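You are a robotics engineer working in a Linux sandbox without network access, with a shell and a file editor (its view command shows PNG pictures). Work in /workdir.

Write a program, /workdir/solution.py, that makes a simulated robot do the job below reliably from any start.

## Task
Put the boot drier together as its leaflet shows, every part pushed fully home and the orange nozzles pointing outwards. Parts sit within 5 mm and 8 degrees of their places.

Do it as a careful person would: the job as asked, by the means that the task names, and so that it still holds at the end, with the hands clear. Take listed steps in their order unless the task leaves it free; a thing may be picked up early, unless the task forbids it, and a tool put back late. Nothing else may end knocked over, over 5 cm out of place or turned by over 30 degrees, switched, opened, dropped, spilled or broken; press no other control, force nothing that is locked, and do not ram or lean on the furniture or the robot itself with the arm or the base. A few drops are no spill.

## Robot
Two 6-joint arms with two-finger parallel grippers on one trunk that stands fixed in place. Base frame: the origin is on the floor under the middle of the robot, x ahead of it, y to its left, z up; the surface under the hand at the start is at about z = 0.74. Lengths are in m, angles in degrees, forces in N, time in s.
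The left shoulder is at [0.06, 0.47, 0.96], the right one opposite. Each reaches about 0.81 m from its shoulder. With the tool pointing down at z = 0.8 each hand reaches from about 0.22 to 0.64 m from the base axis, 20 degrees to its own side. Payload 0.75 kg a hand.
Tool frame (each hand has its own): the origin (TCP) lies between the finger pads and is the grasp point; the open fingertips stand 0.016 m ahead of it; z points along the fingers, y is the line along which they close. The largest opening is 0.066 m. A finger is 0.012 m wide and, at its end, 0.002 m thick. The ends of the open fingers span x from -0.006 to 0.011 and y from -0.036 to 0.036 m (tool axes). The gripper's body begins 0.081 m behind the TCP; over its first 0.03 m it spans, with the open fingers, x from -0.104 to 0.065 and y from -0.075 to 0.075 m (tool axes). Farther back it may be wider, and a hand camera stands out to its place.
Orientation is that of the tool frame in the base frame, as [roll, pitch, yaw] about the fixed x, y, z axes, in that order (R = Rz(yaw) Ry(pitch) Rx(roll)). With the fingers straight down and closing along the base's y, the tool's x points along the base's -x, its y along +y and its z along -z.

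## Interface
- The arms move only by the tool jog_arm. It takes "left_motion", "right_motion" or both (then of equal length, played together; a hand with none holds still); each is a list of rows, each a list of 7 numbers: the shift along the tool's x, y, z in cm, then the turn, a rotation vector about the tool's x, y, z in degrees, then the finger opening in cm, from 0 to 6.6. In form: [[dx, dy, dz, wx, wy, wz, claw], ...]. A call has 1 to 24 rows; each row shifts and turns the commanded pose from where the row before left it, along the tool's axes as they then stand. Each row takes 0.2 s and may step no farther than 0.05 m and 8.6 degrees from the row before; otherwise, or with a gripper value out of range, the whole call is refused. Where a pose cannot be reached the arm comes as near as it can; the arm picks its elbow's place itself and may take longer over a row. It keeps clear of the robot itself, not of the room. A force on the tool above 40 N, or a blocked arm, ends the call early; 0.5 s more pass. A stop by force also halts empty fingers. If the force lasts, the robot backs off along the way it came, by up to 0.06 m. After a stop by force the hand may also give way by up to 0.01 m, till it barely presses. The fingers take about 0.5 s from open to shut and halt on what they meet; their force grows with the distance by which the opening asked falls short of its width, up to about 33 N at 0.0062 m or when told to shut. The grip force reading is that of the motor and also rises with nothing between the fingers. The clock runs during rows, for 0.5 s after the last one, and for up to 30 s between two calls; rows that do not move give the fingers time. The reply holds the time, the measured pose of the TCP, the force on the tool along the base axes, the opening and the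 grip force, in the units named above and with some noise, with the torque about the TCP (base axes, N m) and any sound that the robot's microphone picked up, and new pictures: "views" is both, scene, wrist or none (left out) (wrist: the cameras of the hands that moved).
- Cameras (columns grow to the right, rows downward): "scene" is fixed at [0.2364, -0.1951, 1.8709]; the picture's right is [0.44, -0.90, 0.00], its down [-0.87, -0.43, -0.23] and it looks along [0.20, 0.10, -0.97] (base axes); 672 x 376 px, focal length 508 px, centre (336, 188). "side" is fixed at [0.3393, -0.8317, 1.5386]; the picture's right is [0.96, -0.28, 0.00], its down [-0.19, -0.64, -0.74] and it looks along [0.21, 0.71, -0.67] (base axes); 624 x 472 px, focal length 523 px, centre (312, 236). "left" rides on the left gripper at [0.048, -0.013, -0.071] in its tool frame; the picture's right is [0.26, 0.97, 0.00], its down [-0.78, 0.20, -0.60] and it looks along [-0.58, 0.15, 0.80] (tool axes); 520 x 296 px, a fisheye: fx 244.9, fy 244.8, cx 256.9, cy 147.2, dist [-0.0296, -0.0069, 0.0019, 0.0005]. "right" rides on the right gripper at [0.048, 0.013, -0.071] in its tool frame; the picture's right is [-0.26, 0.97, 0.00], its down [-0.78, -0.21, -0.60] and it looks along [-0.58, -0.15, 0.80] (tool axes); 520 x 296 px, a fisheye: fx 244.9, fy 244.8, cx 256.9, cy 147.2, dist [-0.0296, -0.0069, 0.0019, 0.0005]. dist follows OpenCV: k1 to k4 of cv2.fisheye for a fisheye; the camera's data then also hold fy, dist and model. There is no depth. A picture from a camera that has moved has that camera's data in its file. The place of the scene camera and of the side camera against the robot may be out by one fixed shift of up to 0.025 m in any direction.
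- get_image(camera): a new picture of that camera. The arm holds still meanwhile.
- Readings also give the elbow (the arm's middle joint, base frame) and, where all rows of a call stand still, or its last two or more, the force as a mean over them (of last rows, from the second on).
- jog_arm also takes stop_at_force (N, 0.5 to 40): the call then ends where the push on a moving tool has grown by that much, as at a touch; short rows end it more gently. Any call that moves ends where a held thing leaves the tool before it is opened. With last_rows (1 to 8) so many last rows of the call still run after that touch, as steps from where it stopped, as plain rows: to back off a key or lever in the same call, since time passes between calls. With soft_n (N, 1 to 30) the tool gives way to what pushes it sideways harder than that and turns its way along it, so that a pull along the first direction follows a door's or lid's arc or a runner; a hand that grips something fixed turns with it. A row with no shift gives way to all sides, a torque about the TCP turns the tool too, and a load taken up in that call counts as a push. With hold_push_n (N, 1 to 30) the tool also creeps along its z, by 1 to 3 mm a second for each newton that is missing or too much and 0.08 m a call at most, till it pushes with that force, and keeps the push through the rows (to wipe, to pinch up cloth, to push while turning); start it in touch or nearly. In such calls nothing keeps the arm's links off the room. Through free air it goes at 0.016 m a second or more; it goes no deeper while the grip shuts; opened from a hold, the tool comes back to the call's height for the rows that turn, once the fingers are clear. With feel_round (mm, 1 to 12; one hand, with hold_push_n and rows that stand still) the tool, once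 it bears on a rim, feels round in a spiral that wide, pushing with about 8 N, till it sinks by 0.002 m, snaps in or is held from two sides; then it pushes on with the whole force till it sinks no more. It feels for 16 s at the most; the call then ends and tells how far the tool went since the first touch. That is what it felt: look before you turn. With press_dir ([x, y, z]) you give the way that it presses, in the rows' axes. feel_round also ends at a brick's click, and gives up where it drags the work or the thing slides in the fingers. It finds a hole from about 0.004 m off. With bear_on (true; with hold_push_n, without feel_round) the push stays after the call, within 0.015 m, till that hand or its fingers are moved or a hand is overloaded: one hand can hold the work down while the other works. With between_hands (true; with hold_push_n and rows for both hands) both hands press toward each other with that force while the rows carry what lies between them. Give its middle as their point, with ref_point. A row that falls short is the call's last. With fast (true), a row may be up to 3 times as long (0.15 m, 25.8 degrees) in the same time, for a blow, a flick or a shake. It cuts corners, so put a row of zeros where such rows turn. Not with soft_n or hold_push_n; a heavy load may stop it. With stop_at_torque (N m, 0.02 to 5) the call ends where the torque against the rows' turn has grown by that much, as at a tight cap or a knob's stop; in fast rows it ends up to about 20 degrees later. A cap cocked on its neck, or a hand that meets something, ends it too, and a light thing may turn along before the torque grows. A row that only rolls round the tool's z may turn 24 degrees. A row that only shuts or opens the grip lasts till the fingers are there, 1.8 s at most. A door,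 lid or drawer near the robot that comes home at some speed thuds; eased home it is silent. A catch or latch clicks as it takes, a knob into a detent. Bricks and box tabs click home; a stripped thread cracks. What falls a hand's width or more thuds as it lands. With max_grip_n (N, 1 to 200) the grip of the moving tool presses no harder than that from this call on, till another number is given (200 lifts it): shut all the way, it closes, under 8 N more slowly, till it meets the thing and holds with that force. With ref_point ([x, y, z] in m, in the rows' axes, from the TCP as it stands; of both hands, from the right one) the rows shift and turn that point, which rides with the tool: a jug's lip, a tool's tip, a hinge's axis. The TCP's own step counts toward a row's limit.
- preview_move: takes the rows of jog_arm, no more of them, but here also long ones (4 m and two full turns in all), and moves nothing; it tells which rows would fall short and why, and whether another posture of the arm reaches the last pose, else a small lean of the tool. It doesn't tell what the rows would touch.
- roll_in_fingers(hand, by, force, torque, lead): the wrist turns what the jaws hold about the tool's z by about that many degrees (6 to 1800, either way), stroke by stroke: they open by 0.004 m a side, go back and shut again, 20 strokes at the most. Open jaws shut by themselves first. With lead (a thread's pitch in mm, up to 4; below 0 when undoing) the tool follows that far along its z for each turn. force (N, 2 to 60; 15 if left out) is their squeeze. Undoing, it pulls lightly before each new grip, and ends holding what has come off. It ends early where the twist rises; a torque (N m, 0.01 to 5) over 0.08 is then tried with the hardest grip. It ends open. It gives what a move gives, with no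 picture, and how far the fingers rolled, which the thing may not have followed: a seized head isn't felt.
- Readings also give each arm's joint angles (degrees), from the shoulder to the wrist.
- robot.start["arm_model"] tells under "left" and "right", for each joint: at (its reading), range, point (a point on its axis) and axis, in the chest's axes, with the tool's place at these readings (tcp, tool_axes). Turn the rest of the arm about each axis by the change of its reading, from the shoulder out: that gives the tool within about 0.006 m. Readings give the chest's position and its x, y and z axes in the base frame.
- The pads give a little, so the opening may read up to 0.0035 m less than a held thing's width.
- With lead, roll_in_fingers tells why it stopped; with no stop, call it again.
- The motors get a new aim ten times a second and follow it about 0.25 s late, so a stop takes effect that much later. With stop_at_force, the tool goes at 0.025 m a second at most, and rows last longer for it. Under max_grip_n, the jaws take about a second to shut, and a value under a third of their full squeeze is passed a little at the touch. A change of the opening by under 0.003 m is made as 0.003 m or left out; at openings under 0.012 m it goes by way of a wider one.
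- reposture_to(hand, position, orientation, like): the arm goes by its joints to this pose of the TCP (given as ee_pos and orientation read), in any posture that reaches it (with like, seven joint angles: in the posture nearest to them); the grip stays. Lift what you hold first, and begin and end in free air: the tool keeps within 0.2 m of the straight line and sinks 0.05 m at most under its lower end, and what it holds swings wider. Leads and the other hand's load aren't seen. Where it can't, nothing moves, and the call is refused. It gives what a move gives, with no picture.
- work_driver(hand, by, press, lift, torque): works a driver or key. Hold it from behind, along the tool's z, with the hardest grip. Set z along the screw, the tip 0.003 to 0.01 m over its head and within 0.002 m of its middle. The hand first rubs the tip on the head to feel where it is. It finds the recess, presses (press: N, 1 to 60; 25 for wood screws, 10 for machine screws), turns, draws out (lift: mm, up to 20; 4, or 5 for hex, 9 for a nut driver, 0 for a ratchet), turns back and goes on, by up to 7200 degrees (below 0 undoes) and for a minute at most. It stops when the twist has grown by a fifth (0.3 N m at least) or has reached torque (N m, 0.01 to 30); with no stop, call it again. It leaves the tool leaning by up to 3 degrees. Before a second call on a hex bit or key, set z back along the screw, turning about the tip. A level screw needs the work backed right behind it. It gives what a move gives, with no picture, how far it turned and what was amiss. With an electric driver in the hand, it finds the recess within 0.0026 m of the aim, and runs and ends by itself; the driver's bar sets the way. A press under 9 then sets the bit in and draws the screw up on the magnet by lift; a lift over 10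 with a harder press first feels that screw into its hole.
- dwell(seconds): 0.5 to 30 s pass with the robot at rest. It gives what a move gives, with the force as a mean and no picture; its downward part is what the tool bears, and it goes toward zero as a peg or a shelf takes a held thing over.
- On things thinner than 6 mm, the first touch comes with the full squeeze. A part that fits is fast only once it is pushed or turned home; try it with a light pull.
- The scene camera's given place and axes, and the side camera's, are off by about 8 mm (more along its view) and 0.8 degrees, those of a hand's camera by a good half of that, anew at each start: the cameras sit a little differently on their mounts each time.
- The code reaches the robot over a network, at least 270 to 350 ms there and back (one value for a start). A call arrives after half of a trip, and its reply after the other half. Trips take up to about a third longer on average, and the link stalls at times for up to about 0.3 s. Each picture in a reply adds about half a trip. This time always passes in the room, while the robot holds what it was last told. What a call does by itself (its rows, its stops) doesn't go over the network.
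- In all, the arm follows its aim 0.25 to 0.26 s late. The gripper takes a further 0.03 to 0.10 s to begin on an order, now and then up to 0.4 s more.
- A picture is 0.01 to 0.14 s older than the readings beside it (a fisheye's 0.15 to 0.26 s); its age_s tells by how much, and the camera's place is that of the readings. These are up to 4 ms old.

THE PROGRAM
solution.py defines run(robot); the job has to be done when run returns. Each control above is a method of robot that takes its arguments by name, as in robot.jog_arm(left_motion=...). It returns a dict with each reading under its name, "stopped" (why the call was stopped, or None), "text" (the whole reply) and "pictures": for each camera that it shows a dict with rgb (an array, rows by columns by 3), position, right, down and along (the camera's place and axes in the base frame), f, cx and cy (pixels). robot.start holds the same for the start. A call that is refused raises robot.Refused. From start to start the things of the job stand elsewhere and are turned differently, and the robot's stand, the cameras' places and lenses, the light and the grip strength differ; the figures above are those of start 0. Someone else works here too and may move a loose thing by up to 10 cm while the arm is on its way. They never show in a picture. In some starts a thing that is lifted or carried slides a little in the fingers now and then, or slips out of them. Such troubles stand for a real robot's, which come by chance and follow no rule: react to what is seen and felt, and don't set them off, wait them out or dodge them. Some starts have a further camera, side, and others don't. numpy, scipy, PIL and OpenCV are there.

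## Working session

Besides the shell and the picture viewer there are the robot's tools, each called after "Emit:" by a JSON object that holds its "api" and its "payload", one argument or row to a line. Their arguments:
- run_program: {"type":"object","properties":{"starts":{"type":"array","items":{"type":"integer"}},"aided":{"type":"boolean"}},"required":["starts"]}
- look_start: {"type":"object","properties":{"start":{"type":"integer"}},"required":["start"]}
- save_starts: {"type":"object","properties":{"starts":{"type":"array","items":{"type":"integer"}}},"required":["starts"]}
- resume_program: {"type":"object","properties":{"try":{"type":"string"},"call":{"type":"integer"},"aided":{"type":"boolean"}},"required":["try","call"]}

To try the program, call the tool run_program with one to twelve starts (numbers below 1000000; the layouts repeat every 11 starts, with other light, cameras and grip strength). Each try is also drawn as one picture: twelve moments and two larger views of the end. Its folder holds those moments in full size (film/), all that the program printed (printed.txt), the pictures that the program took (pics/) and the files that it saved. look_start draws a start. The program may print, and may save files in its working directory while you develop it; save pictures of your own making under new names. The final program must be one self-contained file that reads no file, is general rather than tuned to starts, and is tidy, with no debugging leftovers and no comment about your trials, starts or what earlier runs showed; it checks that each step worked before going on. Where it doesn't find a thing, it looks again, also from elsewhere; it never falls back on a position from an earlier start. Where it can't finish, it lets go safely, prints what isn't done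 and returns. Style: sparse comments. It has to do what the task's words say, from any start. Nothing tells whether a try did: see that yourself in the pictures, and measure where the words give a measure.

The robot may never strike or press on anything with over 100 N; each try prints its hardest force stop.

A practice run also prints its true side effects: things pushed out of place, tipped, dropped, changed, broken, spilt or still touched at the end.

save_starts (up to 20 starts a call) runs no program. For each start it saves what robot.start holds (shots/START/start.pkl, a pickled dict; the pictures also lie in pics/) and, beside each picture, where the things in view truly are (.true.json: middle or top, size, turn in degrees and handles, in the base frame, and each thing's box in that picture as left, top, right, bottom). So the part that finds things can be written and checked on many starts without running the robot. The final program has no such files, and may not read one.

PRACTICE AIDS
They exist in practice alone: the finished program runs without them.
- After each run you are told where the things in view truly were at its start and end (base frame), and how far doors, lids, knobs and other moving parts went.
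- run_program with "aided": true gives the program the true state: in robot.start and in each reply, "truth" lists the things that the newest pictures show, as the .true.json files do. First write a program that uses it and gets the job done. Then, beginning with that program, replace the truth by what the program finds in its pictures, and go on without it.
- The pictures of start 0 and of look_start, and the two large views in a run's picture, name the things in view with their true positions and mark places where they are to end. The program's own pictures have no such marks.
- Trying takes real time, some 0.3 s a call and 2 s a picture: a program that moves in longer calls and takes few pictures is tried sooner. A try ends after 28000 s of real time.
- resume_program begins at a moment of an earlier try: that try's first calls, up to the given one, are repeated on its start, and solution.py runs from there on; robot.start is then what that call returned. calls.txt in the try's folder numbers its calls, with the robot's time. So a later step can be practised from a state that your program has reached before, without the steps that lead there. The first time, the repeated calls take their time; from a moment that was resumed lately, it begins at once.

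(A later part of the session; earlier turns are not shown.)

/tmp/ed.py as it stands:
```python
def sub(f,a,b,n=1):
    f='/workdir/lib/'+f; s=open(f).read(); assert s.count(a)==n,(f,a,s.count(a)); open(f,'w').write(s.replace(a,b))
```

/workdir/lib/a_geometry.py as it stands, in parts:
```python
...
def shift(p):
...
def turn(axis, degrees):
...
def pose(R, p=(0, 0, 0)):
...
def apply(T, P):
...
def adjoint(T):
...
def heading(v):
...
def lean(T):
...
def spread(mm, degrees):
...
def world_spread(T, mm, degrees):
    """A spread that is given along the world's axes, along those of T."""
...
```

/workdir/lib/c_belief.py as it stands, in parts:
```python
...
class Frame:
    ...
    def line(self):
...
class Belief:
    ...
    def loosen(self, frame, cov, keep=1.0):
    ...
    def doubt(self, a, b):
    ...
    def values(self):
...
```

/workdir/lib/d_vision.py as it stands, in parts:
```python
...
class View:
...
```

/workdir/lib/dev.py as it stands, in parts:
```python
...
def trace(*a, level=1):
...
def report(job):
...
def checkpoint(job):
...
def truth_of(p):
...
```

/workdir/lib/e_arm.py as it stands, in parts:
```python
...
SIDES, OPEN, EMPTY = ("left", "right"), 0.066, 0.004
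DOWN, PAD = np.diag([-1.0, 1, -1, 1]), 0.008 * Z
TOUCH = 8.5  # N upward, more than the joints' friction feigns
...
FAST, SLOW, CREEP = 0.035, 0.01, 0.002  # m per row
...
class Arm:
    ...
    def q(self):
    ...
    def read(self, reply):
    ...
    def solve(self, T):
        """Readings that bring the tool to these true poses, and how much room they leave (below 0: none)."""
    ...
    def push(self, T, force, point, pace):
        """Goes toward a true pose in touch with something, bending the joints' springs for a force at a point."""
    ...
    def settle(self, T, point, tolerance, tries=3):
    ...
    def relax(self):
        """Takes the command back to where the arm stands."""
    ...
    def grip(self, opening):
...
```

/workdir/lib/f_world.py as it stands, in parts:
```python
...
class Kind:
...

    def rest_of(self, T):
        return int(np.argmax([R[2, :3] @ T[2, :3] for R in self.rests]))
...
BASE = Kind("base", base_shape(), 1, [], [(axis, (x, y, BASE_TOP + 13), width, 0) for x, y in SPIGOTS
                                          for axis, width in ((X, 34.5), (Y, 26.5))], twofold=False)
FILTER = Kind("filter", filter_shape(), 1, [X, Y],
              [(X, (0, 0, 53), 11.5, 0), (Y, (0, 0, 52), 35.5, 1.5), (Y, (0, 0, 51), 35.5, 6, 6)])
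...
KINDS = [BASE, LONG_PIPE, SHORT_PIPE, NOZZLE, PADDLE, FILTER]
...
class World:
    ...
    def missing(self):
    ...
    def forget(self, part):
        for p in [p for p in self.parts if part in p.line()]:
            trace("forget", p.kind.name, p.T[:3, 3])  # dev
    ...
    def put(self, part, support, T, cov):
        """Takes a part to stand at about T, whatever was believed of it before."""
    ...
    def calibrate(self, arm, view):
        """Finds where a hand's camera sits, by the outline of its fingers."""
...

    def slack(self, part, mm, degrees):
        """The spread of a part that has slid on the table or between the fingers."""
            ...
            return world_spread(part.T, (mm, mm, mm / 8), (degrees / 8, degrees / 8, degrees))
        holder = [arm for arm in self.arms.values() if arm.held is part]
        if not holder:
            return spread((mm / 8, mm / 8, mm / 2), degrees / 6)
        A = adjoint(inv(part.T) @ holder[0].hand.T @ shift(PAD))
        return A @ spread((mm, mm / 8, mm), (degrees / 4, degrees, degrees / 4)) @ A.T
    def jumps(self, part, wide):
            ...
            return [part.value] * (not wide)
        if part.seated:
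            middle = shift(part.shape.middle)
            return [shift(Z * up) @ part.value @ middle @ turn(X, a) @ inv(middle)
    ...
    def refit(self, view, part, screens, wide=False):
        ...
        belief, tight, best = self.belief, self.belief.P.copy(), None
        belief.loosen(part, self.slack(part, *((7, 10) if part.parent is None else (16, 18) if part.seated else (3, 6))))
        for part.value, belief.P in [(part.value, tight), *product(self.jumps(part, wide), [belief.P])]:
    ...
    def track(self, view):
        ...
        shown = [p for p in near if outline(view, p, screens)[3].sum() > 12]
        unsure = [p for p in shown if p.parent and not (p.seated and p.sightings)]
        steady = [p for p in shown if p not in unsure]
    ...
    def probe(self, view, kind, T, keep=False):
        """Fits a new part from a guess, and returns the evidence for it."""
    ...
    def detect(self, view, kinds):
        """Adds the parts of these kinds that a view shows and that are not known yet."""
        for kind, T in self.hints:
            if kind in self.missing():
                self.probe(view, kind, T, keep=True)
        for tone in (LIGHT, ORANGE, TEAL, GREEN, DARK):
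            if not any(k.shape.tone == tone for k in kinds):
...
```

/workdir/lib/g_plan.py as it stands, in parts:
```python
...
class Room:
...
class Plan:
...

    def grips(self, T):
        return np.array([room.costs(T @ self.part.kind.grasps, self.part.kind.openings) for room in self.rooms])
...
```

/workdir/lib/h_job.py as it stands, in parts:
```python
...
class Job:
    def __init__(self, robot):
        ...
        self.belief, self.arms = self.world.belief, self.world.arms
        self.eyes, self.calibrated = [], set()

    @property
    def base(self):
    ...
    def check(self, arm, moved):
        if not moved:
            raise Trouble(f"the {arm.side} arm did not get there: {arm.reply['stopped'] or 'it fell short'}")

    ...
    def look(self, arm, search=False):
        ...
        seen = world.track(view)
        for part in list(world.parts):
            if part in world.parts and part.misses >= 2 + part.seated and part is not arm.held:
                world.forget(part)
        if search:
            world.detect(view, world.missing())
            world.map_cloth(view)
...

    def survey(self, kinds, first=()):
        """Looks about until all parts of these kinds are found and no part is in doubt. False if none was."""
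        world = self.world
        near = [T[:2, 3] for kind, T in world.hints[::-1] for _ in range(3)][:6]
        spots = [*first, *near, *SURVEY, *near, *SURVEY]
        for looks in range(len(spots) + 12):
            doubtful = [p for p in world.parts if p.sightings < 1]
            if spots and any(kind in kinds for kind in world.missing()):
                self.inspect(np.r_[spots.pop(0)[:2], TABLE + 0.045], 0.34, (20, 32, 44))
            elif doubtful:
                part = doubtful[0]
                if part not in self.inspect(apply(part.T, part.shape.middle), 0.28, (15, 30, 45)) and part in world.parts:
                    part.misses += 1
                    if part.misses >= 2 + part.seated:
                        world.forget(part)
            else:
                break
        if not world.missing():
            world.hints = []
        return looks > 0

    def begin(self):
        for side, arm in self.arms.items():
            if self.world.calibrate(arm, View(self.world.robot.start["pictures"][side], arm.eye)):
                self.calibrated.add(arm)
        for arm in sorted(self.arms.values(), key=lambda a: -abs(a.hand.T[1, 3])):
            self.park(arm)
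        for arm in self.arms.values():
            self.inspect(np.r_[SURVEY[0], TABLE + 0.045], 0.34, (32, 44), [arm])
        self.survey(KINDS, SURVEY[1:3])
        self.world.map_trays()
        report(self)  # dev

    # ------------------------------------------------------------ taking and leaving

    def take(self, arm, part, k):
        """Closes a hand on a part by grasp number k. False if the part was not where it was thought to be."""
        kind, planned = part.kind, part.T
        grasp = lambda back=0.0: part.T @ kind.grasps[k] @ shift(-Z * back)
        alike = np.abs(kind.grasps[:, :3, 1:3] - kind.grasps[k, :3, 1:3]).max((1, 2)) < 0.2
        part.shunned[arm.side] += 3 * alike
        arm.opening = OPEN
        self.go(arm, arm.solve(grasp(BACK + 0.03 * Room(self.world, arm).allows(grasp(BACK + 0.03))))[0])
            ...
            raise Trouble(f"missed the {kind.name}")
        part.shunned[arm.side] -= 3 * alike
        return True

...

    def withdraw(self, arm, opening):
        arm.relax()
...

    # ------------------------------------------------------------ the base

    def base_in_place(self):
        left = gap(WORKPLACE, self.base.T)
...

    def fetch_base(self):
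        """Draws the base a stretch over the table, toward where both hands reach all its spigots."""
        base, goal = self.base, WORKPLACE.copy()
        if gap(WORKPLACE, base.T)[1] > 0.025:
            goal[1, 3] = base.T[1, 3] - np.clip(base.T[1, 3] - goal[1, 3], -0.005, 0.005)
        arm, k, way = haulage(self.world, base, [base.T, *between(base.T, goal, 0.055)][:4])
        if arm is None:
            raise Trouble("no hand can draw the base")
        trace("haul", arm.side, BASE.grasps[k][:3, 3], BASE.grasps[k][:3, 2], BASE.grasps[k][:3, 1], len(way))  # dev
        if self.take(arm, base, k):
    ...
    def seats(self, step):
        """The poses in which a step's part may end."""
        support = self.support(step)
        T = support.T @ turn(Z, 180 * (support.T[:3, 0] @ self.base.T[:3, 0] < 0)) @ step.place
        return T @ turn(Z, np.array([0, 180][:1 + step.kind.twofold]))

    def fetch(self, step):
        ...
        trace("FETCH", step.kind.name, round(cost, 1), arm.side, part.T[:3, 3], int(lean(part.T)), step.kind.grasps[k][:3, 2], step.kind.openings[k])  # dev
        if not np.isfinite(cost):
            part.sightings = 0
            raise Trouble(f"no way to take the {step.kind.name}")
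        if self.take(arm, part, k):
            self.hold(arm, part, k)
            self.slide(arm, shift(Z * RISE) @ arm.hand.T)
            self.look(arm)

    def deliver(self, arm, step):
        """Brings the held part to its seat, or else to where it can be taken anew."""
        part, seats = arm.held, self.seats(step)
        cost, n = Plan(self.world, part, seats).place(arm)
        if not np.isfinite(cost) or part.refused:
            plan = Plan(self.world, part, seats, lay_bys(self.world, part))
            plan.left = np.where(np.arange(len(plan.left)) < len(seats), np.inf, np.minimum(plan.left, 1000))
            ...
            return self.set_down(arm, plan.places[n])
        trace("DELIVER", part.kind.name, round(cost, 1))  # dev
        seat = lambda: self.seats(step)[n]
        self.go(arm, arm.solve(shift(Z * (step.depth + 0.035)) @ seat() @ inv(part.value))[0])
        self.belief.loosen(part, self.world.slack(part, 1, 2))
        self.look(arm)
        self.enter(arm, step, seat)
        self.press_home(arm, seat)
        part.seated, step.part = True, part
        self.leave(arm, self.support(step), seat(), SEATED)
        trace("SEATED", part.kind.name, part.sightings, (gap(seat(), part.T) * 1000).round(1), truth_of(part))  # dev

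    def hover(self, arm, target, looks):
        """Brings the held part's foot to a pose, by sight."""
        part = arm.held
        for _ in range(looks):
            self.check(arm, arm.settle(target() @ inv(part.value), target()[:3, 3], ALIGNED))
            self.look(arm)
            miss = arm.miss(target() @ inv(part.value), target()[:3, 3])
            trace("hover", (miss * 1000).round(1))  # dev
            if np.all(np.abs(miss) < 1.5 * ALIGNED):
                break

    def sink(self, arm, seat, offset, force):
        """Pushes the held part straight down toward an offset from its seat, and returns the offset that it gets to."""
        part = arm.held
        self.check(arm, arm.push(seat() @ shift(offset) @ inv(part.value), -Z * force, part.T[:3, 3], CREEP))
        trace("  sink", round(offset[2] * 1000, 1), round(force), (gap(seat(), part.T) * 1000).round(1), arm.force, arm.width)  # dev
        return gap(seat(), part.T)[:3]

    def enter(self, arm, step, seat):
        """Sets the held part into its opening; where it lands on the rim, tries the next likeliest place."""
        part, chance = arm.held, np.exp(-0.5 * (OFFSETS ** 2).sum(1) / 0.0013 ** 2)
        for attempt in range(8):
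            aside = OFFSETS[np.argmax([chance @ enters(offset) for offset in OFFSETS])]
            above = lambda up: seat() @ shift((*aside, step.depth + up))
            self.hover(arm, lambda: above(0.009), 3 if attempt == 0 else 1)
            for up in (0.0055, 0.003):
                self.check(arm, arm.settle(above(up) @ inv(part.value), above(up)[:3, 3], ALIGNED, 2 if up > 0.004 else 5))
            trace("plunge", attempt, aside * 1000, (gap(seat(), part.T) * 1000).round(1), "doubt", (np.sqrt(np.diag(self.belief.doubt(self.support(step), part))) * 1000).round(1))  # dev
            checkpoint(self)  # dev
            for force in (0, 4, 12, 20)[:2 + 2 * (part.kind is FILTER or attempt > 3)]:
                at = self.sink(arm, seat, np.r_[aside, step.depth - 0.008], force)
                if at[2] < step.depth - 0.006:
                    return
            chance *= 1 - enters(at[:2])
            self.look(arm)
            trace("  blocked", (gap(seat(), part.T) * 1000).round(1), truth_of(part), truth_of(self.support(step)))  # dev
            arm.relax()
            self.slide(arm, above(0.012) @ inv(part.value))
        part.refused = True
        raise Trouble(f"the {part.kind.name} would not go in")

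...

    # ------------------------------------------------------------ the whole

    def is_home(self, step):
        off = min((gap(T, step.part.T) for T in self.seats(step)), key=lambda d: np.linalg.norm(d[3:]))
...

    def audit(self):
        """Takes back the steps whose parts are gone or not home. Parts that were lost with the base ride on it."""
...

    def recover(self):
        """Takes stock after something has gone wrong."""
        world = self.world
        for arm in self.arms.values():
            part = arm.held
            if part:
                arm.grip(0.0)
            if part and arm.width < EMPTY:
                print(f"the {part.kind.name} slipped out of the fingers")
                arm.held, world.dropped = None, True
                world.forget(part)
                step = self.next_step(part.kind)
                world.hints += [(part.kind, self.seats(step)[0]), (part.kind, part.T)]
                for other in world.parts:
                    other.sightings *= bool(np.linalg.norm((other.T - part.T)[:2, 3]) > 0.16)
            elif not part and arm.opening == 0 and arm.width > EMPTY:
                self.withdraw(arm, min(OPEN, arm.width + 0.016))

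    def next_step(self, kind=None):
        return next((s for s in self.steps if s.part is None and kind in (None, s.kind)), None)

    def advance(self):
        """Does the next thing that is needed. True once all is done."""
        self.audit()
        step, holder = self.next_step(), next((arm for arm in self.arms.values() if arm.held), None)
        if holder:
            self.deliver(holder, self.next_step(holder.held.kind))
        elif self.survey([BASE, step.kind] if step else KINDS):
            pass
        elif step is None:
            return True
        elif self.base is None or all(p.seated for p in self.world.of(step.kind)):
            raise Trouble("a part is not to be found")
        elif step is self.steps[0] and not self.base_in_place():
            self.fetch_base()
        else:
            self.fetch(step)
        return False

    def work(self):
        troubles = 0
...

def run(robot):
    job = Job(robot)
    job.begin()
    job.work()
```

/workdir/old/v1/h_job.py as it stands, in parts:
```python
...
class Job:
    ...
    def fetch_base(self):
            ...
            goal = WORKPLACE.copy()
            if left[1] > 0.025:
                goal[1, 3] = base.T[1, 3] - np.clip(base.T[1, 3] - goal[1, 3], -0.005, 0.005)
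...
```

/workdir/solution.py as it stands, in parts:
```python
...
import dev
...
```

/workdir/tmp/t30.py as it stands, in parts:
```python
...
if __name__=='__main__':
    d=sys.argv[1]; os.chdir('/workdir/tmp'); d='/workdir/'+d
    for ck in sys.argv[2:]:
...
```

```bash
cd /workdir; python - <<'E'
import sys; sys.path[:0]=['/workdir/tmp']
from ed import sub
H='h_job.py'
sub(H,'''        self.eyes, self.calibrated = [], set()
''','''        self.eyes, self.calibrated, self.hauls = [], set(), 0
''')
sub(H,'''{arm.reply['stopped'] or 'it fell short'}")''','''{arm.reply['stopped'] or 'something is in its way'}")''')
s=open('lib/h_job.py').read()
def swap(a,b,new):
    global s
    i=s.index(a); j=s.index(b,i); s=s[:i]+new+s[j:]
swap('    def survey(self','    # ------------------------------------------------------------ taking','''    def survey(self, kinds, first=()):
        """Looks about until all parts of these kinds are found and no part is in doubt. False if none was."""
        world, held = self.world, [arm.held for arm in self.arms.values()]
        near = [T[:2, 3] for kind, T in world.hints[::-1] for _ in range(3)][:6]
        spots = [*first, *near, *SURVEY, *near, *SURVEY]
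        for looks in range(len(spots) + 14):
            doubtful = [p for p in world.parts if p.sightings < 1 and p not in held]
            if spots and any(kind in kinds for kind in world.missing()):
                self.inspect(np.r_[spots.pop(0)[:2], TABLE + 0.045], 0.34, (20, 32, 44))
            elif doubtful:
                part = max(doubtful, key=lambda p: len(p.line()))
                self.inspect(apply(part.T, part.shape.middle), 0.28, (15, 30, 45))
                part.misses += part.sightings < 1
                if part.misses >= 2 + part.seated:
                    world.forget(part)
            else:
                break
        lost = [kind.name for kind in world.missing() if kind in kinds]
        if lost:
            self.patience -= 3
            raise Trouble("not found: " + ", ".join(lost))
        if not world.missing():
            world.hints = []
        return looks > 0

    def begin(self):
        for side, arm in self.arms.items():
            if self.world.calibrate(arm, View(self.world.robot.start["pictures"][side], arm.eye)):
                self.calibrated.add(arm)
        for arm in sorted(self.arms.values(), key=lambda a: -abs(a.hand.T[1, 3])):
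            self.park(arm)
        for arm in self.arms.values():
            self.inspect(np.r_[SURVEY[0], TABLE + 0.045], 0.34, (32, 44), [arm])
        self.survey(KINDS, SURVEY[1:3])
        self.world.map_trays()
        self.begun = True
        report(self)  # dev

''')
s=s.replace("self.eyes, self.calibrated, self.hauls = [], set(), 0\n","self.eyes, self.calibrated = [], set()\n        self.begun, self.base_too_far, self.patience = False, True, 14\n")
swap('    def withdraw(self','    # ------------------------------------------------------------ the base','''    def lift(self, arm):
        """Draws the held part straight up, off its peg or out of its seat, even if it slides in the fingers."""
        height = arm.held.T[2, 3] + RISE
        for _ in range(2):
            self.slide(arm, shift(Z * (height - arm.held.T[2, 3])) @ arm.hand.T)
            self.look(arm)
            if arm.held.T[2, 3] > height - 0.012:
                break

    def withdraw(self, arm, opening):
        arm.relax()
        arm.grip(opening)
        self.slide(arm, arm.hand.T @ shift(-Z * BACK))

    def leave(self, arm, support, T, cov):
        """Lets go of a part that has come to stand at about T, and looks whether it stays."""
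        part, arm.held = arm.held, None
        self.world.put(part, support, T, cov)
        self.withdraw(arm, part.kind.openings[part.grasp])
        self.look(arm)

    def put_aside(self, arm, seats=()):
        """Sets the held part down on the table, where it can be taken anew."""
        part, spots = arm.held, lay_bys(self.world, arm.held)
        plan = Plan(self.world, part, seats, spots)
        plan.left = np.where(np.arange(len(plan.left)) < len(seats), np.inf, np.minimum(plan.left, 1000))
        plan.add_as_held(spots, 2000)
        cost, n = plan.place(arm)
        if not np.isfinite(cost):
            raise Trouble(f"nowhere to put the {part.kind.name}")
        T, part.refused = plan.places[n], False
        trace("SET DOWN", round(cost, 1), T[:3, 3], lean(T), heading(T[:, 0]))  # dev
        self.go(arm, arm.solve(shift(Z * RISE) @ T @ inv(part.value))[0])
        self.look(arm)
        arm.settle(shift(Z * 0.025) @ T @ inv(part.value), T[:3, 3], 2 * ALIGNED)
        for up in np.arange(0.015, -0.012, -0.005):
            if arm.force[2] > TOUCH or not arm.push(shift(Z * up) @ T @ inv(part.value), np.zeros(3), T[:3, 3], CREEP):
                break
            trace("  lower", (gap(T, part.T) * 1000).round(1), arm.force)  # dev
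        part.rest = part.kind.rest_of(T)
        self.leave(arm, None, shift((part.T - T)[:3, 3] * [1, 1, 0]) @ T, world_spread(T, (3, 3, 1), (1, 1, 3)))

''')
swap('    def base_in_place','        if gap(WORKPLACE, base.T)[1] > 0.025','''    def fetch_base(self):
        """Draws the base a stretch over the table, toward where both hands reach all its spigots."""
        base, goal, left = self.base, WORKPLACE.copy(), gap(WORKPLACE, self.base.T)
        trace("base left", left)  # dev
        if abs(left[0]) < 0.016 and abs(left[1]) < 0.01 and abs(left[5]) < 0.1:
            self.base_too_far = False
            return
''')
s=s.replace("if gap(WORKPLACE, base.T)[1] > 0.025:","if left[1] > 0.025:")
s=s.replace('''        if arm is None:
            raise Trouble("no hand can draw the base")''','''        if arm is None:
            self.base_too_far = False
            raise Trouble("no hand can draw the base")''')
s=s.replace('''        support = self.support(step)
        T = support.T @''','''        support = self.support(step)
        if support not in self.world.parts:
            raise Trouble(f"lost sight of what the {step.kind.name} goes on")
        T = support.T @''')
swap('        if not np.isfinite(cost):\n            part.sightings = 0','        trace("DELIVER"','''        if not np.isfinite(cost):
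            part.sightings, self.base_too_far = 0, True
            raise Trouble(f"no way to take the {step.kind.name}")
        if self.take(arm, part, k):
            self.hold(arm, part, k)
            self.lift(arm)

    def deliver(self, arm, step):
        """Brings the held part to its seat, or else to where it can be taken anew."""
        part, seats = arm.held, self.seats(step)
        cost, n = Plan(self.world, part, seats).place(arm)
        if not np.isfinite(cost) or part.refused:
            return self.put_aside(arm, seats)
''')
swap('        self.belief.loosen(part, self.world.slack(part, 1, 2))','        part.seated, step.part = True','''        self.belief.loosen(part, self.world.slack(part, 1, 2))
        self.look(arm)
        self.enter(arm, step, seat)
        self.press_home(arm, seat)
''')
swap('    def hover(self','    # ------------------------------------------------------------ the whole','''    def hover(self, arm, target, looks):
        """Brings the held part's foot to a pose, by sight."""
        part = arm.held
        for _ in range(looks):
            for doubted in [p for p in self.world.parts if p.misses and (p.seated or p in (part, self.base))]:
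                doubted.sightings, part.refused = 0, part.misses > 2
                raise Trouble(f"the {doubted.kind.name} is not where it was")
            self.check(arm, arm.settle(target() @ inv(part.value), target()[:3, 3], ALIGNED))
            self.look(arm)
            miss = arm.miss(target() @ inv(part.value), target()[:3, 3])
            trace("hover", (miss * 1000).round(1))  # dev
            if np.all(np.abs(miss) < 1.5 * ALIGNED):
                break

    def sink(self, arm, seat, offset, force):
        """Pushes the held part straight down toward an offset from its seat, and returns the offset that it gets to."""
        part = arm.held
        arm.push(seat() @ shift(offset) @ inv(part.value), -Z * force, part.T[:3, 3], CREEP)
        trace("  sink", round(offset[2] * 1000, 1), round(force), (gap(seat(), part.T) * 1000).round(1), arm.force, arm.width)  # dev
        self.check(arm, arm.width > EMPTY)
        return gap(seat(), part.T)[:3]

    def enter(self, arm, step, seat):
        """Sets the held part into its opening; where it lands on the rim, tries the next likeliest place."""
        part, chance = arm.held, np.exp(-0.5 * (OFFSETS ** 2).sum(1) / 0.0013 ** 2)
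        for attempt in range(8):
            aside = OFFSETS[np.argmax([chance @ enters(offset) for offset in OFFSETS])]
            above = lambda up: seat() @ shift((*aside, step.depth + up))
            self.hover(arm, lambda: above(0.009), 3 if attempt == 0 else 2)
            for up in (0.0055, 0.003):
                arm.settle(above(up) @ inv(part.value), above(up)[:3, 3], ALIGNED, 2 if up > 0.004 else 5)
            start = gap(seat(), part.T)[:2]
            trace("plunge", attempt, aside * 1000, (gap(seat(), part.T) * 1000).round(1), "doubt", (np.sqrt(np.diag(self.belief.doubt(self.support(step), part))) * 1000).round(1))  # dev
            checkpoint(self)  # dev
            for force in (0, 4, 11, 17)[:2 + 2 * (part.kind is FILTER or attempt > 3)]:
                at = self.sink(arm, seat, np.r_[aside, step.depth - 0.008], force)
                astray = np.linalg.norm(at[:2] - aside)
                if at[2] < step.depth - 0.006 and astray < 0.0055:
                    return
                if astray > 0.0025 + 0.4 * max(step.depth - 0.002 - at[2], 0):
                    break
            chance *= (1 - 0.5 * enters(start)) * (1 - enters(at[:2]))
            self.look(arm)
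            trace("  blocked", (gap(seat(), part.T) * 1000).round(1), truth_of(part), truth_of(self.support(step)))  # dev
            arm.relax()
            self.slide(arm, shift(Z * (step.depth + 0.012 - gap(seat(), part.T)[2])) @ arm.hand.T)
        part.refused = True
        raise Trouble(f"the {part.kind.name} would not go in")

    def press_home(self, arm, seat):
        """Pushes on, harder wherever the part stops, until it bears a firm push or the fingers slide on it."""
        at, force = gap(seat(), arm.held.T)[:3], 4.0
        for _ in range(25):
            before, at = at, self.sink(arm, seat, np.r_[at[:2] * 0.7, min(max(at[2] - 0.008, 0), at[2])], force)
            if at[2] < -0.0055 or np.linalg.norm(at[:2]) > 0.007 or np.linalg.norm(arm.force) > 34 or arm.reply["stopped"]:
                break
            if before[2] - at[2] < 0.002:
                firm = min(21 if at[2] < 0.002 else 29, arm.squeeze)
                if arm.force[2] > firm or force > 42:
                    break
                force += np.clip(firm + 2 - np.linalg.norm(arm.force), 3, 10)
        if not arm.reply["stopped"]:
            at = self.sink(arm, seat, at, 2)
        if at[2] > 0.006:
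            raise Trouble(f"the {arm.held.kind.name} jammed on its way home")

''')
swap('    def recover(self','def run(robot)','''    def recover(self):
        """Takes stock after something has gone wrong, and draws the hands back from whatever they touch."""
        world = self.world
        for arm in self.arms.values():
            part = arm.held
            if part:
                arm.grip(0.0)
            if part and arm.width < EMPTY:
                print(f"the {part.kind.name} slipped out of the fingers")
                arm.held, world.dropped = None, True
                world.forget(part)
                world.hints.append((part.kind, part.T))
                for other in world.parts:
                    other.sightings *= bool(np.linalg.norm((other.T - part.T)[:2, 3]) > 0.16)
            if arm.force[2] < TOUCH and Room(world, arm).clearance(arm.q[None])[0][0] > 0.012:
                continue
            if arm.held:
                arm.relax()
                self.lift(arm)
            else:
                self.withdraw(arm, arm.opening if arm.opening or arm.width < EMPTY else min(OPEN, arm.width + 0.016))

    def advance(self):
        """Does the next thing that is needed. True once all is done."""
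        self.audit()
        step = next((s for s in self.steps if s.part is None), None)
        holder = next((arm for arm in self.arms.values() if arm.held), None)
        if not self.begun:
            self.begin()
        elif self.survey([BASE] if holder else [BASE, step.kind] if step else KINDS):
            pass
        elif step is None:
            return True
        elif holder and holder.held.kind is step.kind:
            self.deliver(holder, step)
        elif holder:
            self.put_aside(holder)
        elif self.base_too_far:
            self.fetch_base()
        else:
            self.fetch(step)
        return False

    def finish(self):
        """Puts down whatever is still held, and takes the hands away."""
        for arm in self.arms.values():
            if arm.held:
                self.put_aside(arm)
        for arm in self.arms.values():
            self.park(arm)
        return True

    def persist(self, task, rounds):
        """Repeats a task until it tells that it is done, with a recovery after each trouble."""
        shaken = False
        for _ in range(rounds):
            checkpoint(self)  # dev
            try:
                if shaken:
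                    shaken = False
                    self.recover()
                if task():
                    return True
            except (Trouble, self.world.robot.Refused) as trouble:
                print(trouble)
                trace("TROUBLE", trouble)  # dev
                shaken, self.patience = True, self.patience - 1
                if self.patience < 0:
                    break
        return False

    def work(self):
        done = self.persist(self.advance, 150)
        self.patience = 3
        self.persist(self.recover, 1)
        if not self.persist(self.finish, 4):
            print("the hands could not be cleared away")
        if not done:
            print("not done:", ", ".join(s.kind.name for s in self.steps if s.part is None) or "the last check")


''')
s=s[:s.index('def run(robot)')]+'''def run(robot):
    Job(robot).work()
'''
s=s.replace('''    def is_home(self, step):''','''    def is_home(self, step):''')
s=s.replace("        part.seated, step.part = True, part\n","        part.seated, step.part, self.checked = True, part, False\n")
s=s.replace("self.begun, self.base_too_far, self.patience = False, True, 14","self.begun, self.checked, self.base_too_far, self.patience = False, False, True, 14")
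s=s.replace('''        elif step is None:
            return True
''','''        elif step is None and not self.checked:
            self.check_assembly()
        elif step is None:
            return True
''')
s=s.replace('''    def audit(self):''','''    def check_assembly(self):
        """Looks the finished drier over afresh, with both hands."""
        for part in self.world.parts:
            part.sightings = 0
        for arm in self.arms.values():
            self.inspect(apply(self.base.T, Z * 0.13), 0.32, (35, 50), [arm], search=False) if self.base else None
        self.checked = True
        trace("CHECK", [(s.part.kind.name[:3], s.part.sightings, (min((gap(T, s.part.T) for T in self.seats(s)), key=lambda d: np.linalg.norm(d[3:])) * 1000).round()) for s in self.steps])  # dev

    def audit(self):''')
open('lib/h_job.py','w').write(s)
sub('g_plan.py','''    def grips(self, T):''','''    def add_as_held(self, spots, cost):
        """Adds places where the part is let go of as it hangs, though it may topple."""
        R = pose(self.part.T[:3, :3])
        V = apply(R, self.part.shape.V)
        low = shift(-V[V[:, 2].argmin()]) @ R
        more = [shift(p) @ turn(Z, a) @ low for p, a in product(spots, range(0, 360, 30))]
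        self.places, self.left = np.array([*self.places, *more]), np.r_[self.left, [cost] * len(more)]

    def grips(self, T):''')
sub('f_world.py','''        for p in [p for p in self.parts if part in p.line()]:''','''        for p in [p for p in self.parts if part in p.line()]:''')
E
grep -n "def check_assembly" -A12 lib/h_job.py | head -5; grep -n "next_step\|base_in_place\|set_down" lib/*.py; grep -n "def hold" -A8 lib/h_job.py
```

```text
380:    def check_assembly(self):
381-        """Looks the finished drier over afresh, with both hands."""
382-        for part in self.world.parts:
383-            part.sightings = 0
384-        for arm in self.arms.values():
174:    def hold(self, arm, part, k):
175-        """From now on the part rides with the hand, flat between its pads."""
176-        self.belief.loosen(part, self.world.slack(part, 2, 4) + spread(0.3, 1))
177-        self.belief.hang(part, arm.hand)
178-        arm.held, part.hidden_below, part.grasp, A = part, -1.0, k, adjoint(part.kind.grasps[k])
179-        self.belief.assume(arm.hand, part, arm.hand.T @ inv(part.kind.grasps[k]), A @ spread((20, 0.7, 20), (1, 30, 1)) @ A.T)
180-
181-    def lift(self, arm):
182-        """Draws the held part straight up, off its peg or out of its seat, even if it slides in the fingers."""
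```

```bash
cd /workdir; python - <<'E'
import sys; sys.path[:0]=['/workdir/tmp']
from ed import sub
H='h_job.py'; W='f_world.py'
sub(W,'''    def slack(self, part, mm, degrees):''','''    def held(self, part):
        return any(arm.held is part for arm in self.arms.values())

    def slack(self, part, mm, degrees):''')
sub(W,'''        holder = [arm for arm in self.arms.values() if arm.held is part]
        if not holder:
            return spread((mm / 8, mm / 8, mm / 2), degrees / 6)
        A = adjoint(inv(part.T) @ holder[0].hand.T @ shift(PAD))''','''        if not self.held(part):
            return spread((mm / 8, mm / 8, mm / 2), degrees / 6)
        A = adjoint(inv(part.value) @ shift(PAD))''')
sub(W,'''        if part.seated:
            middle''','''        if not self.held(part):
            middle''')
sub(W,"(7, 10) if part.parent is None else (16, 18) if part.seated else (3, 6)","(7, 10) if part.parent is None else (3, 6) if self.held(part) else (16, 18)")
sub(W,"if p.parent and not (p.seated and p.sightings)]","if self.held(p) or p.parent and not p.sightings]")
sub(W,'''        for kind, T in self.hints:
            if kind in self.missing():
                self.probe(view, kind, T, keep=True)
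''','''        self.hints = [(kind, T) for kind, T in self.hints if not (kind in self.missing() and self.probe(view, kind, T, keep=True)[1])]
''')
sub(W,'''    def rest_of(self, T):''','''    def alike(self, k):
        return np.abs(self.grasps[:, :3, 1:3] - self.grasps[k, :3, 1:3]).max((1, 2)) < 0.2

    def rest_of(self, T):''')
sub(H,'''        alike = np.abs(kind.grasps[:, :3, 1:3] - kind.grasps[k, :3, 1:3]).max((1, 2)) < 0.2
        part.shunned[arm.side] += 3 * alike
''','''        part.shunned[arm.side] += 3 * kind.alike(k)
''')
sub(H,"        part.shunned[arm.side] -= 3 * alike\n","        part.shunned[arm.side] -= 3 * kind.alike(k)\n")
sub(H,'''        if not np.isfinite(cost) or part.refused:
''','''        if not np.isfinite(cost) or part.refused:
            part.shunned[arm.side] += 5 * part.kind.alike(part.grasp)
''')
sub(H,'''        for side, arm in self.arms.items():
            if self.world.calibrate(arm, View(self.world.robot.start["pictures"][side], arm.eye)):
                self.calibrated.add(arm)
        for arm in sorted''','''        for arm in sorted''')
sub(H,'''        self.eyes, self.calibrated = [], set()
''','''        self.eyes = []
        self.calibrated = {arm for side, arm in self.arms.items() if self.world.calibrate(arm, View(robot.start["pictures"][side], arm.eye))}
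''')
sub(H,'''        for part in list(world.parts):
            if part in world.parts and part.misses >= 2 + part.seated and part is not arm.held:
                world.forget(part)
''','''        for part in list(world.parts):
            if part in world.parts and part.misses >= 2 + part.seated and not world.held(part):
                world.forget(part)
        self.base_too_far |= self.base is None
''')
sub(H,'''        world, held = self.world, [arm.held for arm in self.arms.values()]
''','''        world = self.world
''')
sub(H,"p.sightings < 1 and p not in held]","p.sightings < 1 and not world.held(p)]")
sub(H,'''    def hover(self, arm, target, looks):''','''    def hover(self, arm, step, target, looks):''')
sub(H,'''            for doubted in [p for p in self.world.parts if p.misses and (p.seated or p in (part, self.base))]:
''','''            for doubted in [p for p in (part, self.support(step), self.base) if p and p.misses]:
''')
sub(H,"self.hover(arm, lambda: above(0.009)","self.hover(arm, step, lambda: above(0.009)")
sub(H,"                world.hints.append((part.kind, part.T))\n                for other","                world.hints += [(part.kind, shift(-Z * down) @ part.T) for down in (RISE, 0.02, 0)]\n                for other")
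sub(H,'''        for arm in self.arms.values():
            self.inspect(apply(self.base.T, Z * 0.13), 0.32, (35, 50), [arm], search=False) if self.base else None
''','''        middle = apply(self.base.T, Z * 0.13)
        for arm in self.arms.values():
            self.inspect(middle, 0.32, (35, 50), [arm], search=False)
''')
sub(H,'''        trace("CHECK", [(s.part.kind.name[:3], s.part.sightings, (min((gap(T, s.part.T) for T in self.seats(s)), key=lambda d: np.linalg.norm(d[3:])) * 1000).round()) for s in self.steps])  # dev''',
'''        trace("CHECK", *[f"{s.part.kind.name[:3]}{s.part.sightings}{(min((gap(T, s.part.T) for T in self.seats(s)), key=lambda d: np.linalg.norm(d[3:])) * 1000).round().astype(int).tolist()}".replace(' ', '') for s in self.steps])  # dev''')
E
cat > build.py <<'E'
"""Concatenates lib/ into the self-contained solution.py."""
import re,glob,sys
doc=open('/workdir/doc.txt').read()
out=[doc]
for f in sorted(glob.glob('/workdir/lib/[a-h]_*.py')):
    L=[l for l in open(f).read().split('\n') if not l.rstrip().endswith('# dev') and not re.match(r'from [a-h]_\w+ import \*',l)]
    out.append('\n'.join(L).strip('\n')+'\n')
s=out[0]+'\n'+'\n\n'.join(out[1:])
s=re.sub(r'\n{4,}','\n\n\n',s)
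open(sys.argv[1] if sys.argv[1:] else '/workdir/solution.py','w').write(s)
compile(s,'solution.py','exec'); print(len(s.split('\n')),'lines')
E
cat > doc.txt <<'E'
"""Assembles the boot drier: filter, long pipes, nozzles, short pipes, glove paddles.

The parts are found and followed by fitting their outlines in the hand cameras' pictures, which also tells how far the
arms' readings are off. The base is first drawn into reach; then each part is fetched, set in by sight, pressed home
and looked at again.
"""
E
python build.py && python -m pyflakes solution.py 2>&1 | head; grep -n "trace\|dev\|snap\|record" solution.py | head
```

```text
1799 lines
python3.13: No module named pyflakes
```

Emit:
{"api": "run_program", "payload": {
  "starts": [28,29,30,31]
}}

```text
start 28: the program ran to its end; ended at 1124 s after 513 calls; force stops 0; side effects: none; picture: runs/022_start28/film.png
truly, at the start (base frame, m): boot drier base middle [0.584, 0.104, 0.777], turned -84.0 degrees; long pipe middle [0.602, 0.396, 0.823], turned -97.0 degrees; short pipe middle [0.512, 0.407, 0.788], turned -97.0 degrees; boot nozzle middle [0.555, -0.104, 0.783], turned -90.0 degrees; glove paddle middle [0.47, -0.108, 0.788], turned -90.0 degrees; long pipe middle [0.591, 0.307, 0.823], turned -97.0 degrees; short pipe middle [0.501, 0.318, 0.788], turned -97.0 degrees; boot nozzle middle [0.47, -0.207, 0.783], turned -147.0 degrees; glove paddle middle [0.473, -0.319, 0.784], turned 97.0 degrees; charcoal filter middle [0.655, -0.16, 0.774], turned -90.0 degrees; yellow t-shirt middle [0.583, -0.451, 0.772], its own corners (two of the hem, then the upper outer ends) [[0.504, -0.455, 0.741], [0.576, -0.447, 0.741], [0.632, -0.549, 0.741], [0.528, -0.374, 0.741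]], the middle of its top edge [0.667, -0.473, 0.745], 21% lying open; pipe tray middle [0.552, 0.357, 0.746], turned -97.0 degrees
truly, at the end (base frame, m): boot drier base middle [0.297, -0.003, 0.777], turned -89.0 degrees; long pipe middle [0.342, -0.073, 0.876], turned -90.0 degrees; short pipe middle [0.262, -0.074, 0.841], turned 91.0 degrees; boot nozzle middle [0.342, -0.086, 0.976], turned -90.0 degrees; glove paddle middle [0.262, -0.073, 0.911], turned -89.0 degrees; long pipe middle [0.34, 0.067, 0.876], turned -89.0 degrees; short pipe middle [0.261, 0.067, 0.841], turned 91.0 degrees; boot nozzle middle [0.34, 0.081, 0.976], turned 91.0 degrees; glove paddle middle [0.261, 0.067, 0.911], turned 91.0 degrees; charcoal filter middle [0.301, -0.003, 0.79], turned -89.0 degrees; yellow t-shirt middle [0.583, -0.451, 0.772], its own corners (two of the hem, then the upper outer ends) [[0.504, -0.455, 0.741], [0.576, -0.447, 0.741], [0.632, -0.549, 0.741], [0.528, -0.374, 0.741]], the middle of its top edge [0.667, -0.473, 0.745], 21% lying open; pipe tray middle [0.552, 0.357, 0.746], turned -97.0 degrees
the base is not where it was

start 29: the program ran to its end; ended at 1147 s after 563 calls; force stops 0; side effects: none; picture: runs/022_start29/film.png
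truly, at the start (base frame, m): boot drier base middle [0.582, 0.045, 0.777], turned -88.0 degrees; long pipe middle [0.595, 0.373, 0.823], turned -98.0 degrees; short pipe middle [0.506, 0.386, 0.788], turned -98.0 degrees; boot nozzle middle [0.529, -0.219, 0.783], turned -86.0 degrees; glove paddle middle [0.445, -0.228, 0.788], turned -86.0 degrees; long pipe middle [0.583, 0.284, 0.823], turned -98.0 degrees; short pipe middle [0.494, 0.297, 0.788], turned -98.0 degrees; boot nozzle middle [0.542, -0.309, 0.783], turned 86.0 degrees; glove paddle middle [0.61, -0.33, 0.788], turned -92.0 degrees; charcoal filter middle [0.632, -0.268, 0.774], turned -86.0 degrees; yellow t-shirt middle [0.583, -0.551, 0.772], its own corners (two of the hem, then the upper outer ends) [[0.504, -0.555, 0.741], [0.576, -0.547, 0.741], [0.632, -0.649, 0.741], [0.528, -0.474, 0.741]], the middle of its top edge [0.667, -0.573, 0.745], 21% lying open; teal towel middle [0.555, 0.592, 0.761], its own corners [[0.572, 0.6, 0.743], [0.666, 0.631, 0.754], [0.521, 0.617, 0.777], [0.407, 0.65, 0.743]], 24% lying open
truly, at the end (base frame, m): boot drier base middle [0.297, 0.003, 0.777], turned -92.0 degrees; long pipe middle [0.339, -0.069, 0.876], turned -91.0 degrees; short pipe middle [0.263, 0.073, 0.841], turned 88.0 degrees; boot nozzle middle [0.338, -0.082, 0.976], turned -91.0 degrees; glove paddle middle [0.264, 0.074, 0.911], turned -92.0 degrees; long pipe middle [0.343, 0.071, 0.876], turned -92.0 degrees; short pipe middle [0.259, -0.066, 0.841], turned 88.0 degrees; boot nozzle middle [0.343, 0.085, 0.976], turned 88.0 degrees; glove paddle middle [0.259, -0.067, 0.911], turned 89.0 degrees; charcoal filter middle [0.3, 0.003, 0.79], turned -92.0 degrees; teal towel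 middle [0.555, 0.592, 0.761], its own corners [[0.572, 0.6, 0.743], [0.666, 0.631, 0.754], [0.521, 0.617, 0.777], [0.407, 0.65, 0.743]], 24% lying open; yellow t-shirt middle [0.583, -0.551, 0.772], its own corners (two of the hem, then the upper outer ends) [[0.504, -0.555, 0.741], [0.576, -0.547, 0.741], [0.632, -0.649, 0.741], [0.528, -0.474, 0.741]], the middle of its top edge [0.667, -0.573, 0.745], 21% lying open; pipe tray middle [0.544, 0.335, 0.746], turned -98.0 degrees

start 30: the program ran to its end; ended at 1258 s after 624 calls; force stops 0; side effects: none; picture: runs/022_start30/film.png
truly, at the start (base frame, m): boot drier base middle [0.582, -0.062, 0.777], turned -84.0 degrees; long pipe middle [0.595, 0.264, 0.823], turned -94.0 degrees; short pipe middle [0.505, 0.271, 0.788], turned -94.0 degrees; boot nozzle middle [0.555, -0.304, 0.783], turned -90.0 degrees; glove paddle middle [0.47, -0.308, 0.788], turned -90.0 degrees; long pipe middle [0.588, 0.174, 0.823], turned -94.0 degrees; short pipe middle [0.498, 0.181, 0.788], turned -94.0 degrees; boot nozzle middle [0.534, -0.407, 0.783], turned 73.0 degrees; glove paddle middle [0.574, -0.52, 0.784], turned -129.0 degrees; charcoal filter middle [0.655, -0.36, 0.774], turned -90.0 degrees; nozzle tray middle [0.565, -0.36, 0.748], turned -90.0 degrees; pipe tray middle [0.546, 0.223, 0.746], turned -94.0 degrees; yellow t-shirt middle [0.583, -0.651, 0.772], its own corners (two of the hem, then the upper outer ends) [[0.504, -0.655, 0.741], [0.576, -0.647, 0.741], [0.632, -0.749, 0.741], [0.528, -0.574, 0.741]], the middle of its top edge [0.667, -0.673, 0.745], 21% lying open
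truly, at the end (base frame, m): boot drier base middle [0.307, -0.007, 0.777], turned 92.0 degrees; long pipe middle [0.346, -0.076, 0.876], turned -88.0 degrees; short pipe middle [0.261, 0.061, 0.841], turned -88.0 degrees; boot nozzle middle [0.347, -0.09, 0.976], turned -88.0 degrees; glove paddle middle [0.261, 0.061, 0.911], turned 92.0 degrees; long pipe middle [0.34, 0.064, 0.876], turned -88.0 degrees; short pipe middle [0.266, -0.079, 0.841], turned -88.0 degrees; boot nozzle middle [0.34, 0.078, 0.976], turned 92.0 degrees; glove paddle middle [0.266, -0.079, 0.911], turned 92.0 degrees; charcoal filter middle [0.304, -0.008, 0.79], turned -88.0 degrees; teal towel middle [0.555, 0.492, 0.761], its own corners [[0.572, 0.5, 0.743], [0.666, 0.531, 0.754], [0.521, 0.517, 0.777], [0.407, 0.55, 0.743]], 24% lying open; nozzle tray middle [0.565, -0.36, 0.748], turned -90.0 degrees

start 31: the program ran to its end; ended at 1182 s after 593 calls; force stops 0; side effects: none; picture: runs/022_start31/film.png
truly, at the start (base frame, m): boot drier base middle [0.599, 0.036, 0.777], turned -76.0 degrees; long pipe middle [0.585, 0.362, 0.823], turned -90.0 degrees; short pipe middle [0.495, 0.361, 0.788], turned -90.0 degrees; boot nozzle middle [0.552, -0.21, 0.783], turned -87.0 degrees; glove paddle middle [0.468, -0.218, 0.788], turned -87.0 degrees; long pipe middle [0.585, 0.272, 0.823], turned -90.0 degrees; short pipe middle [0.495, 0.271, 0.788], turned -90.0 degrees; boot nozzle middle [0.523, -0.403, 0.764], turned -173.0 degrees; glove paddle middle [0.663, -0.321, 0.788], turned 89.0 degrees; charcoal filter middle [0.655, -0.261, 0.774], turned -87.0 degrees; yellow t-shirt middle [0.583, -0.551, 0.772], its own corners (two of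 the hem, then the upper outer ends) [[0.504, -0.555, 0.741], [0.576, -0.547, 0.741], [0.632, -0.649, 0.741], [0.528, -0.474, 0.741]], the middle of its top edge [0.667, -0.573, 0.745], 21% lying open; teal towel middle [0.555, 0.592, 0.761], its own corners [[0.572, 0.6, 0.743], [0.666, 0.631, 0.754], [0.521, 0.617, 0.777], [0.407, 0.65, 0.743]], 24% lying open
truly, at the end (base frame, m): boot drier base middle [0.296, -0.004, 0.777], turned 87.0 degrees; long pipe middle [0.328, -0.076, 0.876], turned -93.0 degrees; short pipe middle [0.255, 0.068, 0.841], turned 87.0 degrees; boot nozzle middle [0.327, -0.09, 0.976], turned -93.0 degrees; glove paddle middle [0.255, 0.068, 0.911], turned -93.0 degrees; long pipe middle [0.335, 0.064, 0.876], turned -92.0 degrees; short pipe middle [0.248, -0.072, 0.841], turned -93.0 degrees; boot nozzle middle [0.336, 0.077, 0.976], turned 88.0 degrees; glove paddle middle [0.248, -0.072, 0.911], turned 88.0 degrees; charcoal filter middle [0.292, -0.004, 0.79], turned 87.0 degrees; yellow t-shirt middle [0.583, -0.551, 0.772], its own corners (two of the hem, then the upper outer ends) [[0.504, -0.555, 0.741], [0.576, -0.547, 0.741], [0.632, -0.649, 0.741], [0.528, -0.474, 0.741]], the middle of its top edge [0.667, -0.573, 0.745], 21% lying open; teal towel middle [0.555, 0.592, 0.761], its own corners [[0.572, 0.6, 0.743], [0.666, 0.631, 0.754], [0.521, 0.617, 0.777], [0.407, 0.65, 0.743]], 24% lying open; pipe tray middle [0.537, 0.327, 0.746], turned -91.0 degrees
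```

View /workdir/runs/022_start30/film.png

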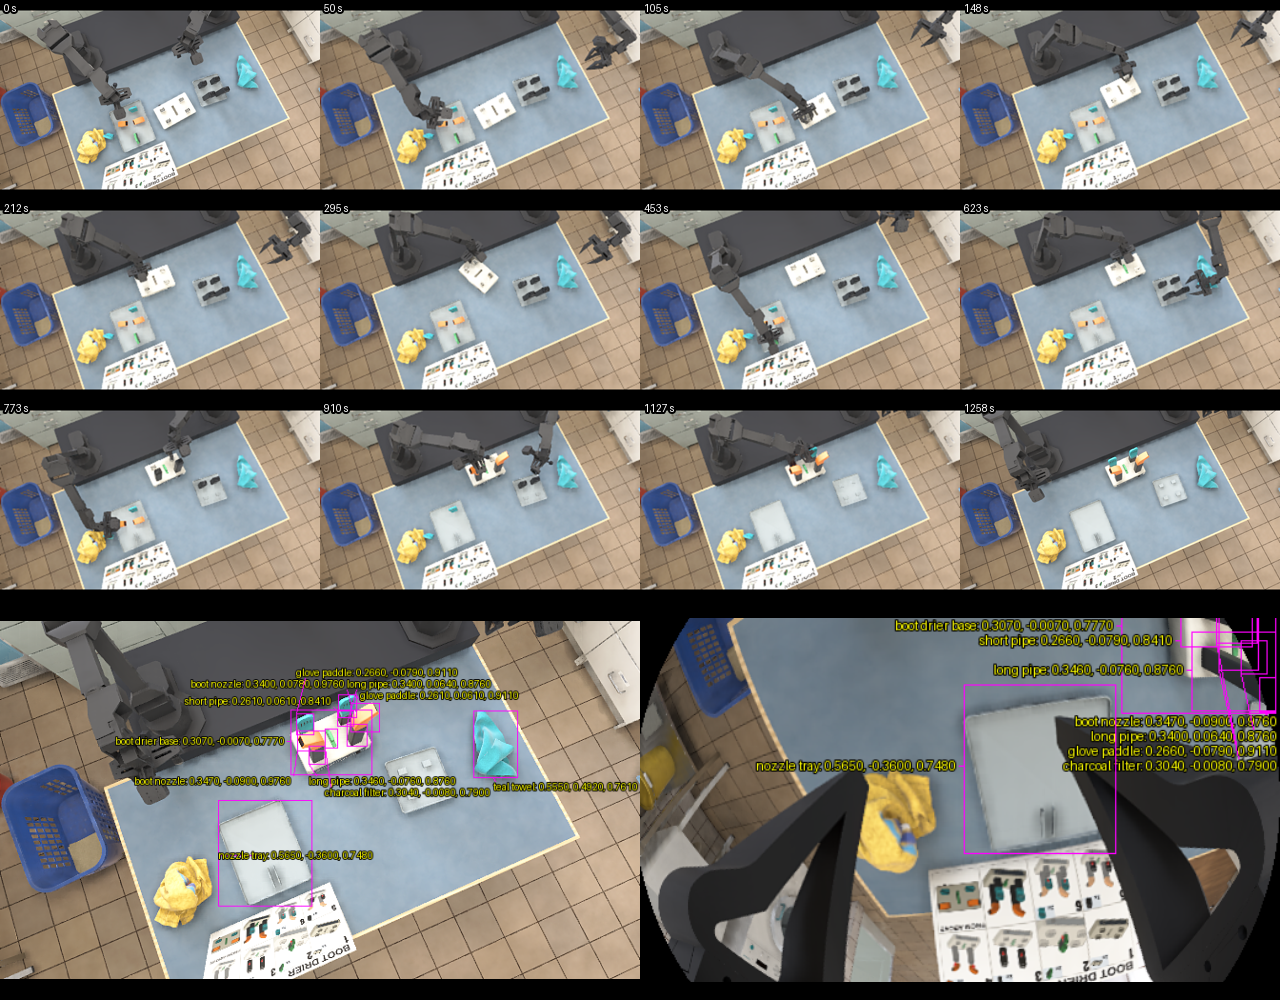

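```bash
cd /workdir; for s in 28 29 30 31; do echo "== $s"; cat runs/022_start$s/printed.txt; done; cp solution.py old/solution_022.py
```

```text
== 28
the base is not where it was
== 29
== 30
== 31
```

```bash
cd /workdir; cat > tmp/t31.py <<'E'
import os; os.environ['OMP_NUM_THREADS']='1'
import sys,glob,json; sys.path[:0]=['/workdir/lib','/workdir','/workdir/tmp']
import tools,cv2
ims=[]
for s in (30,31):
    fs=sorted([f for f in glob.glob(f'runs/022_start{s}/pics/*.png') if '/000_' not in f],key=lambda f:int(os.path.basename(f).split('_')[0]))
    for f in fs[:6]:
        im=cv2.imread(f); cv2.putText(im,f'{s} '+os.path.basename(f),(5,20),0,0.6,(0,255,255),2); ims.append(im)
tools.mont(ims,'tmp/m.png',3,1)
E
python tmp/t31.py
```

```text
(no output)
```

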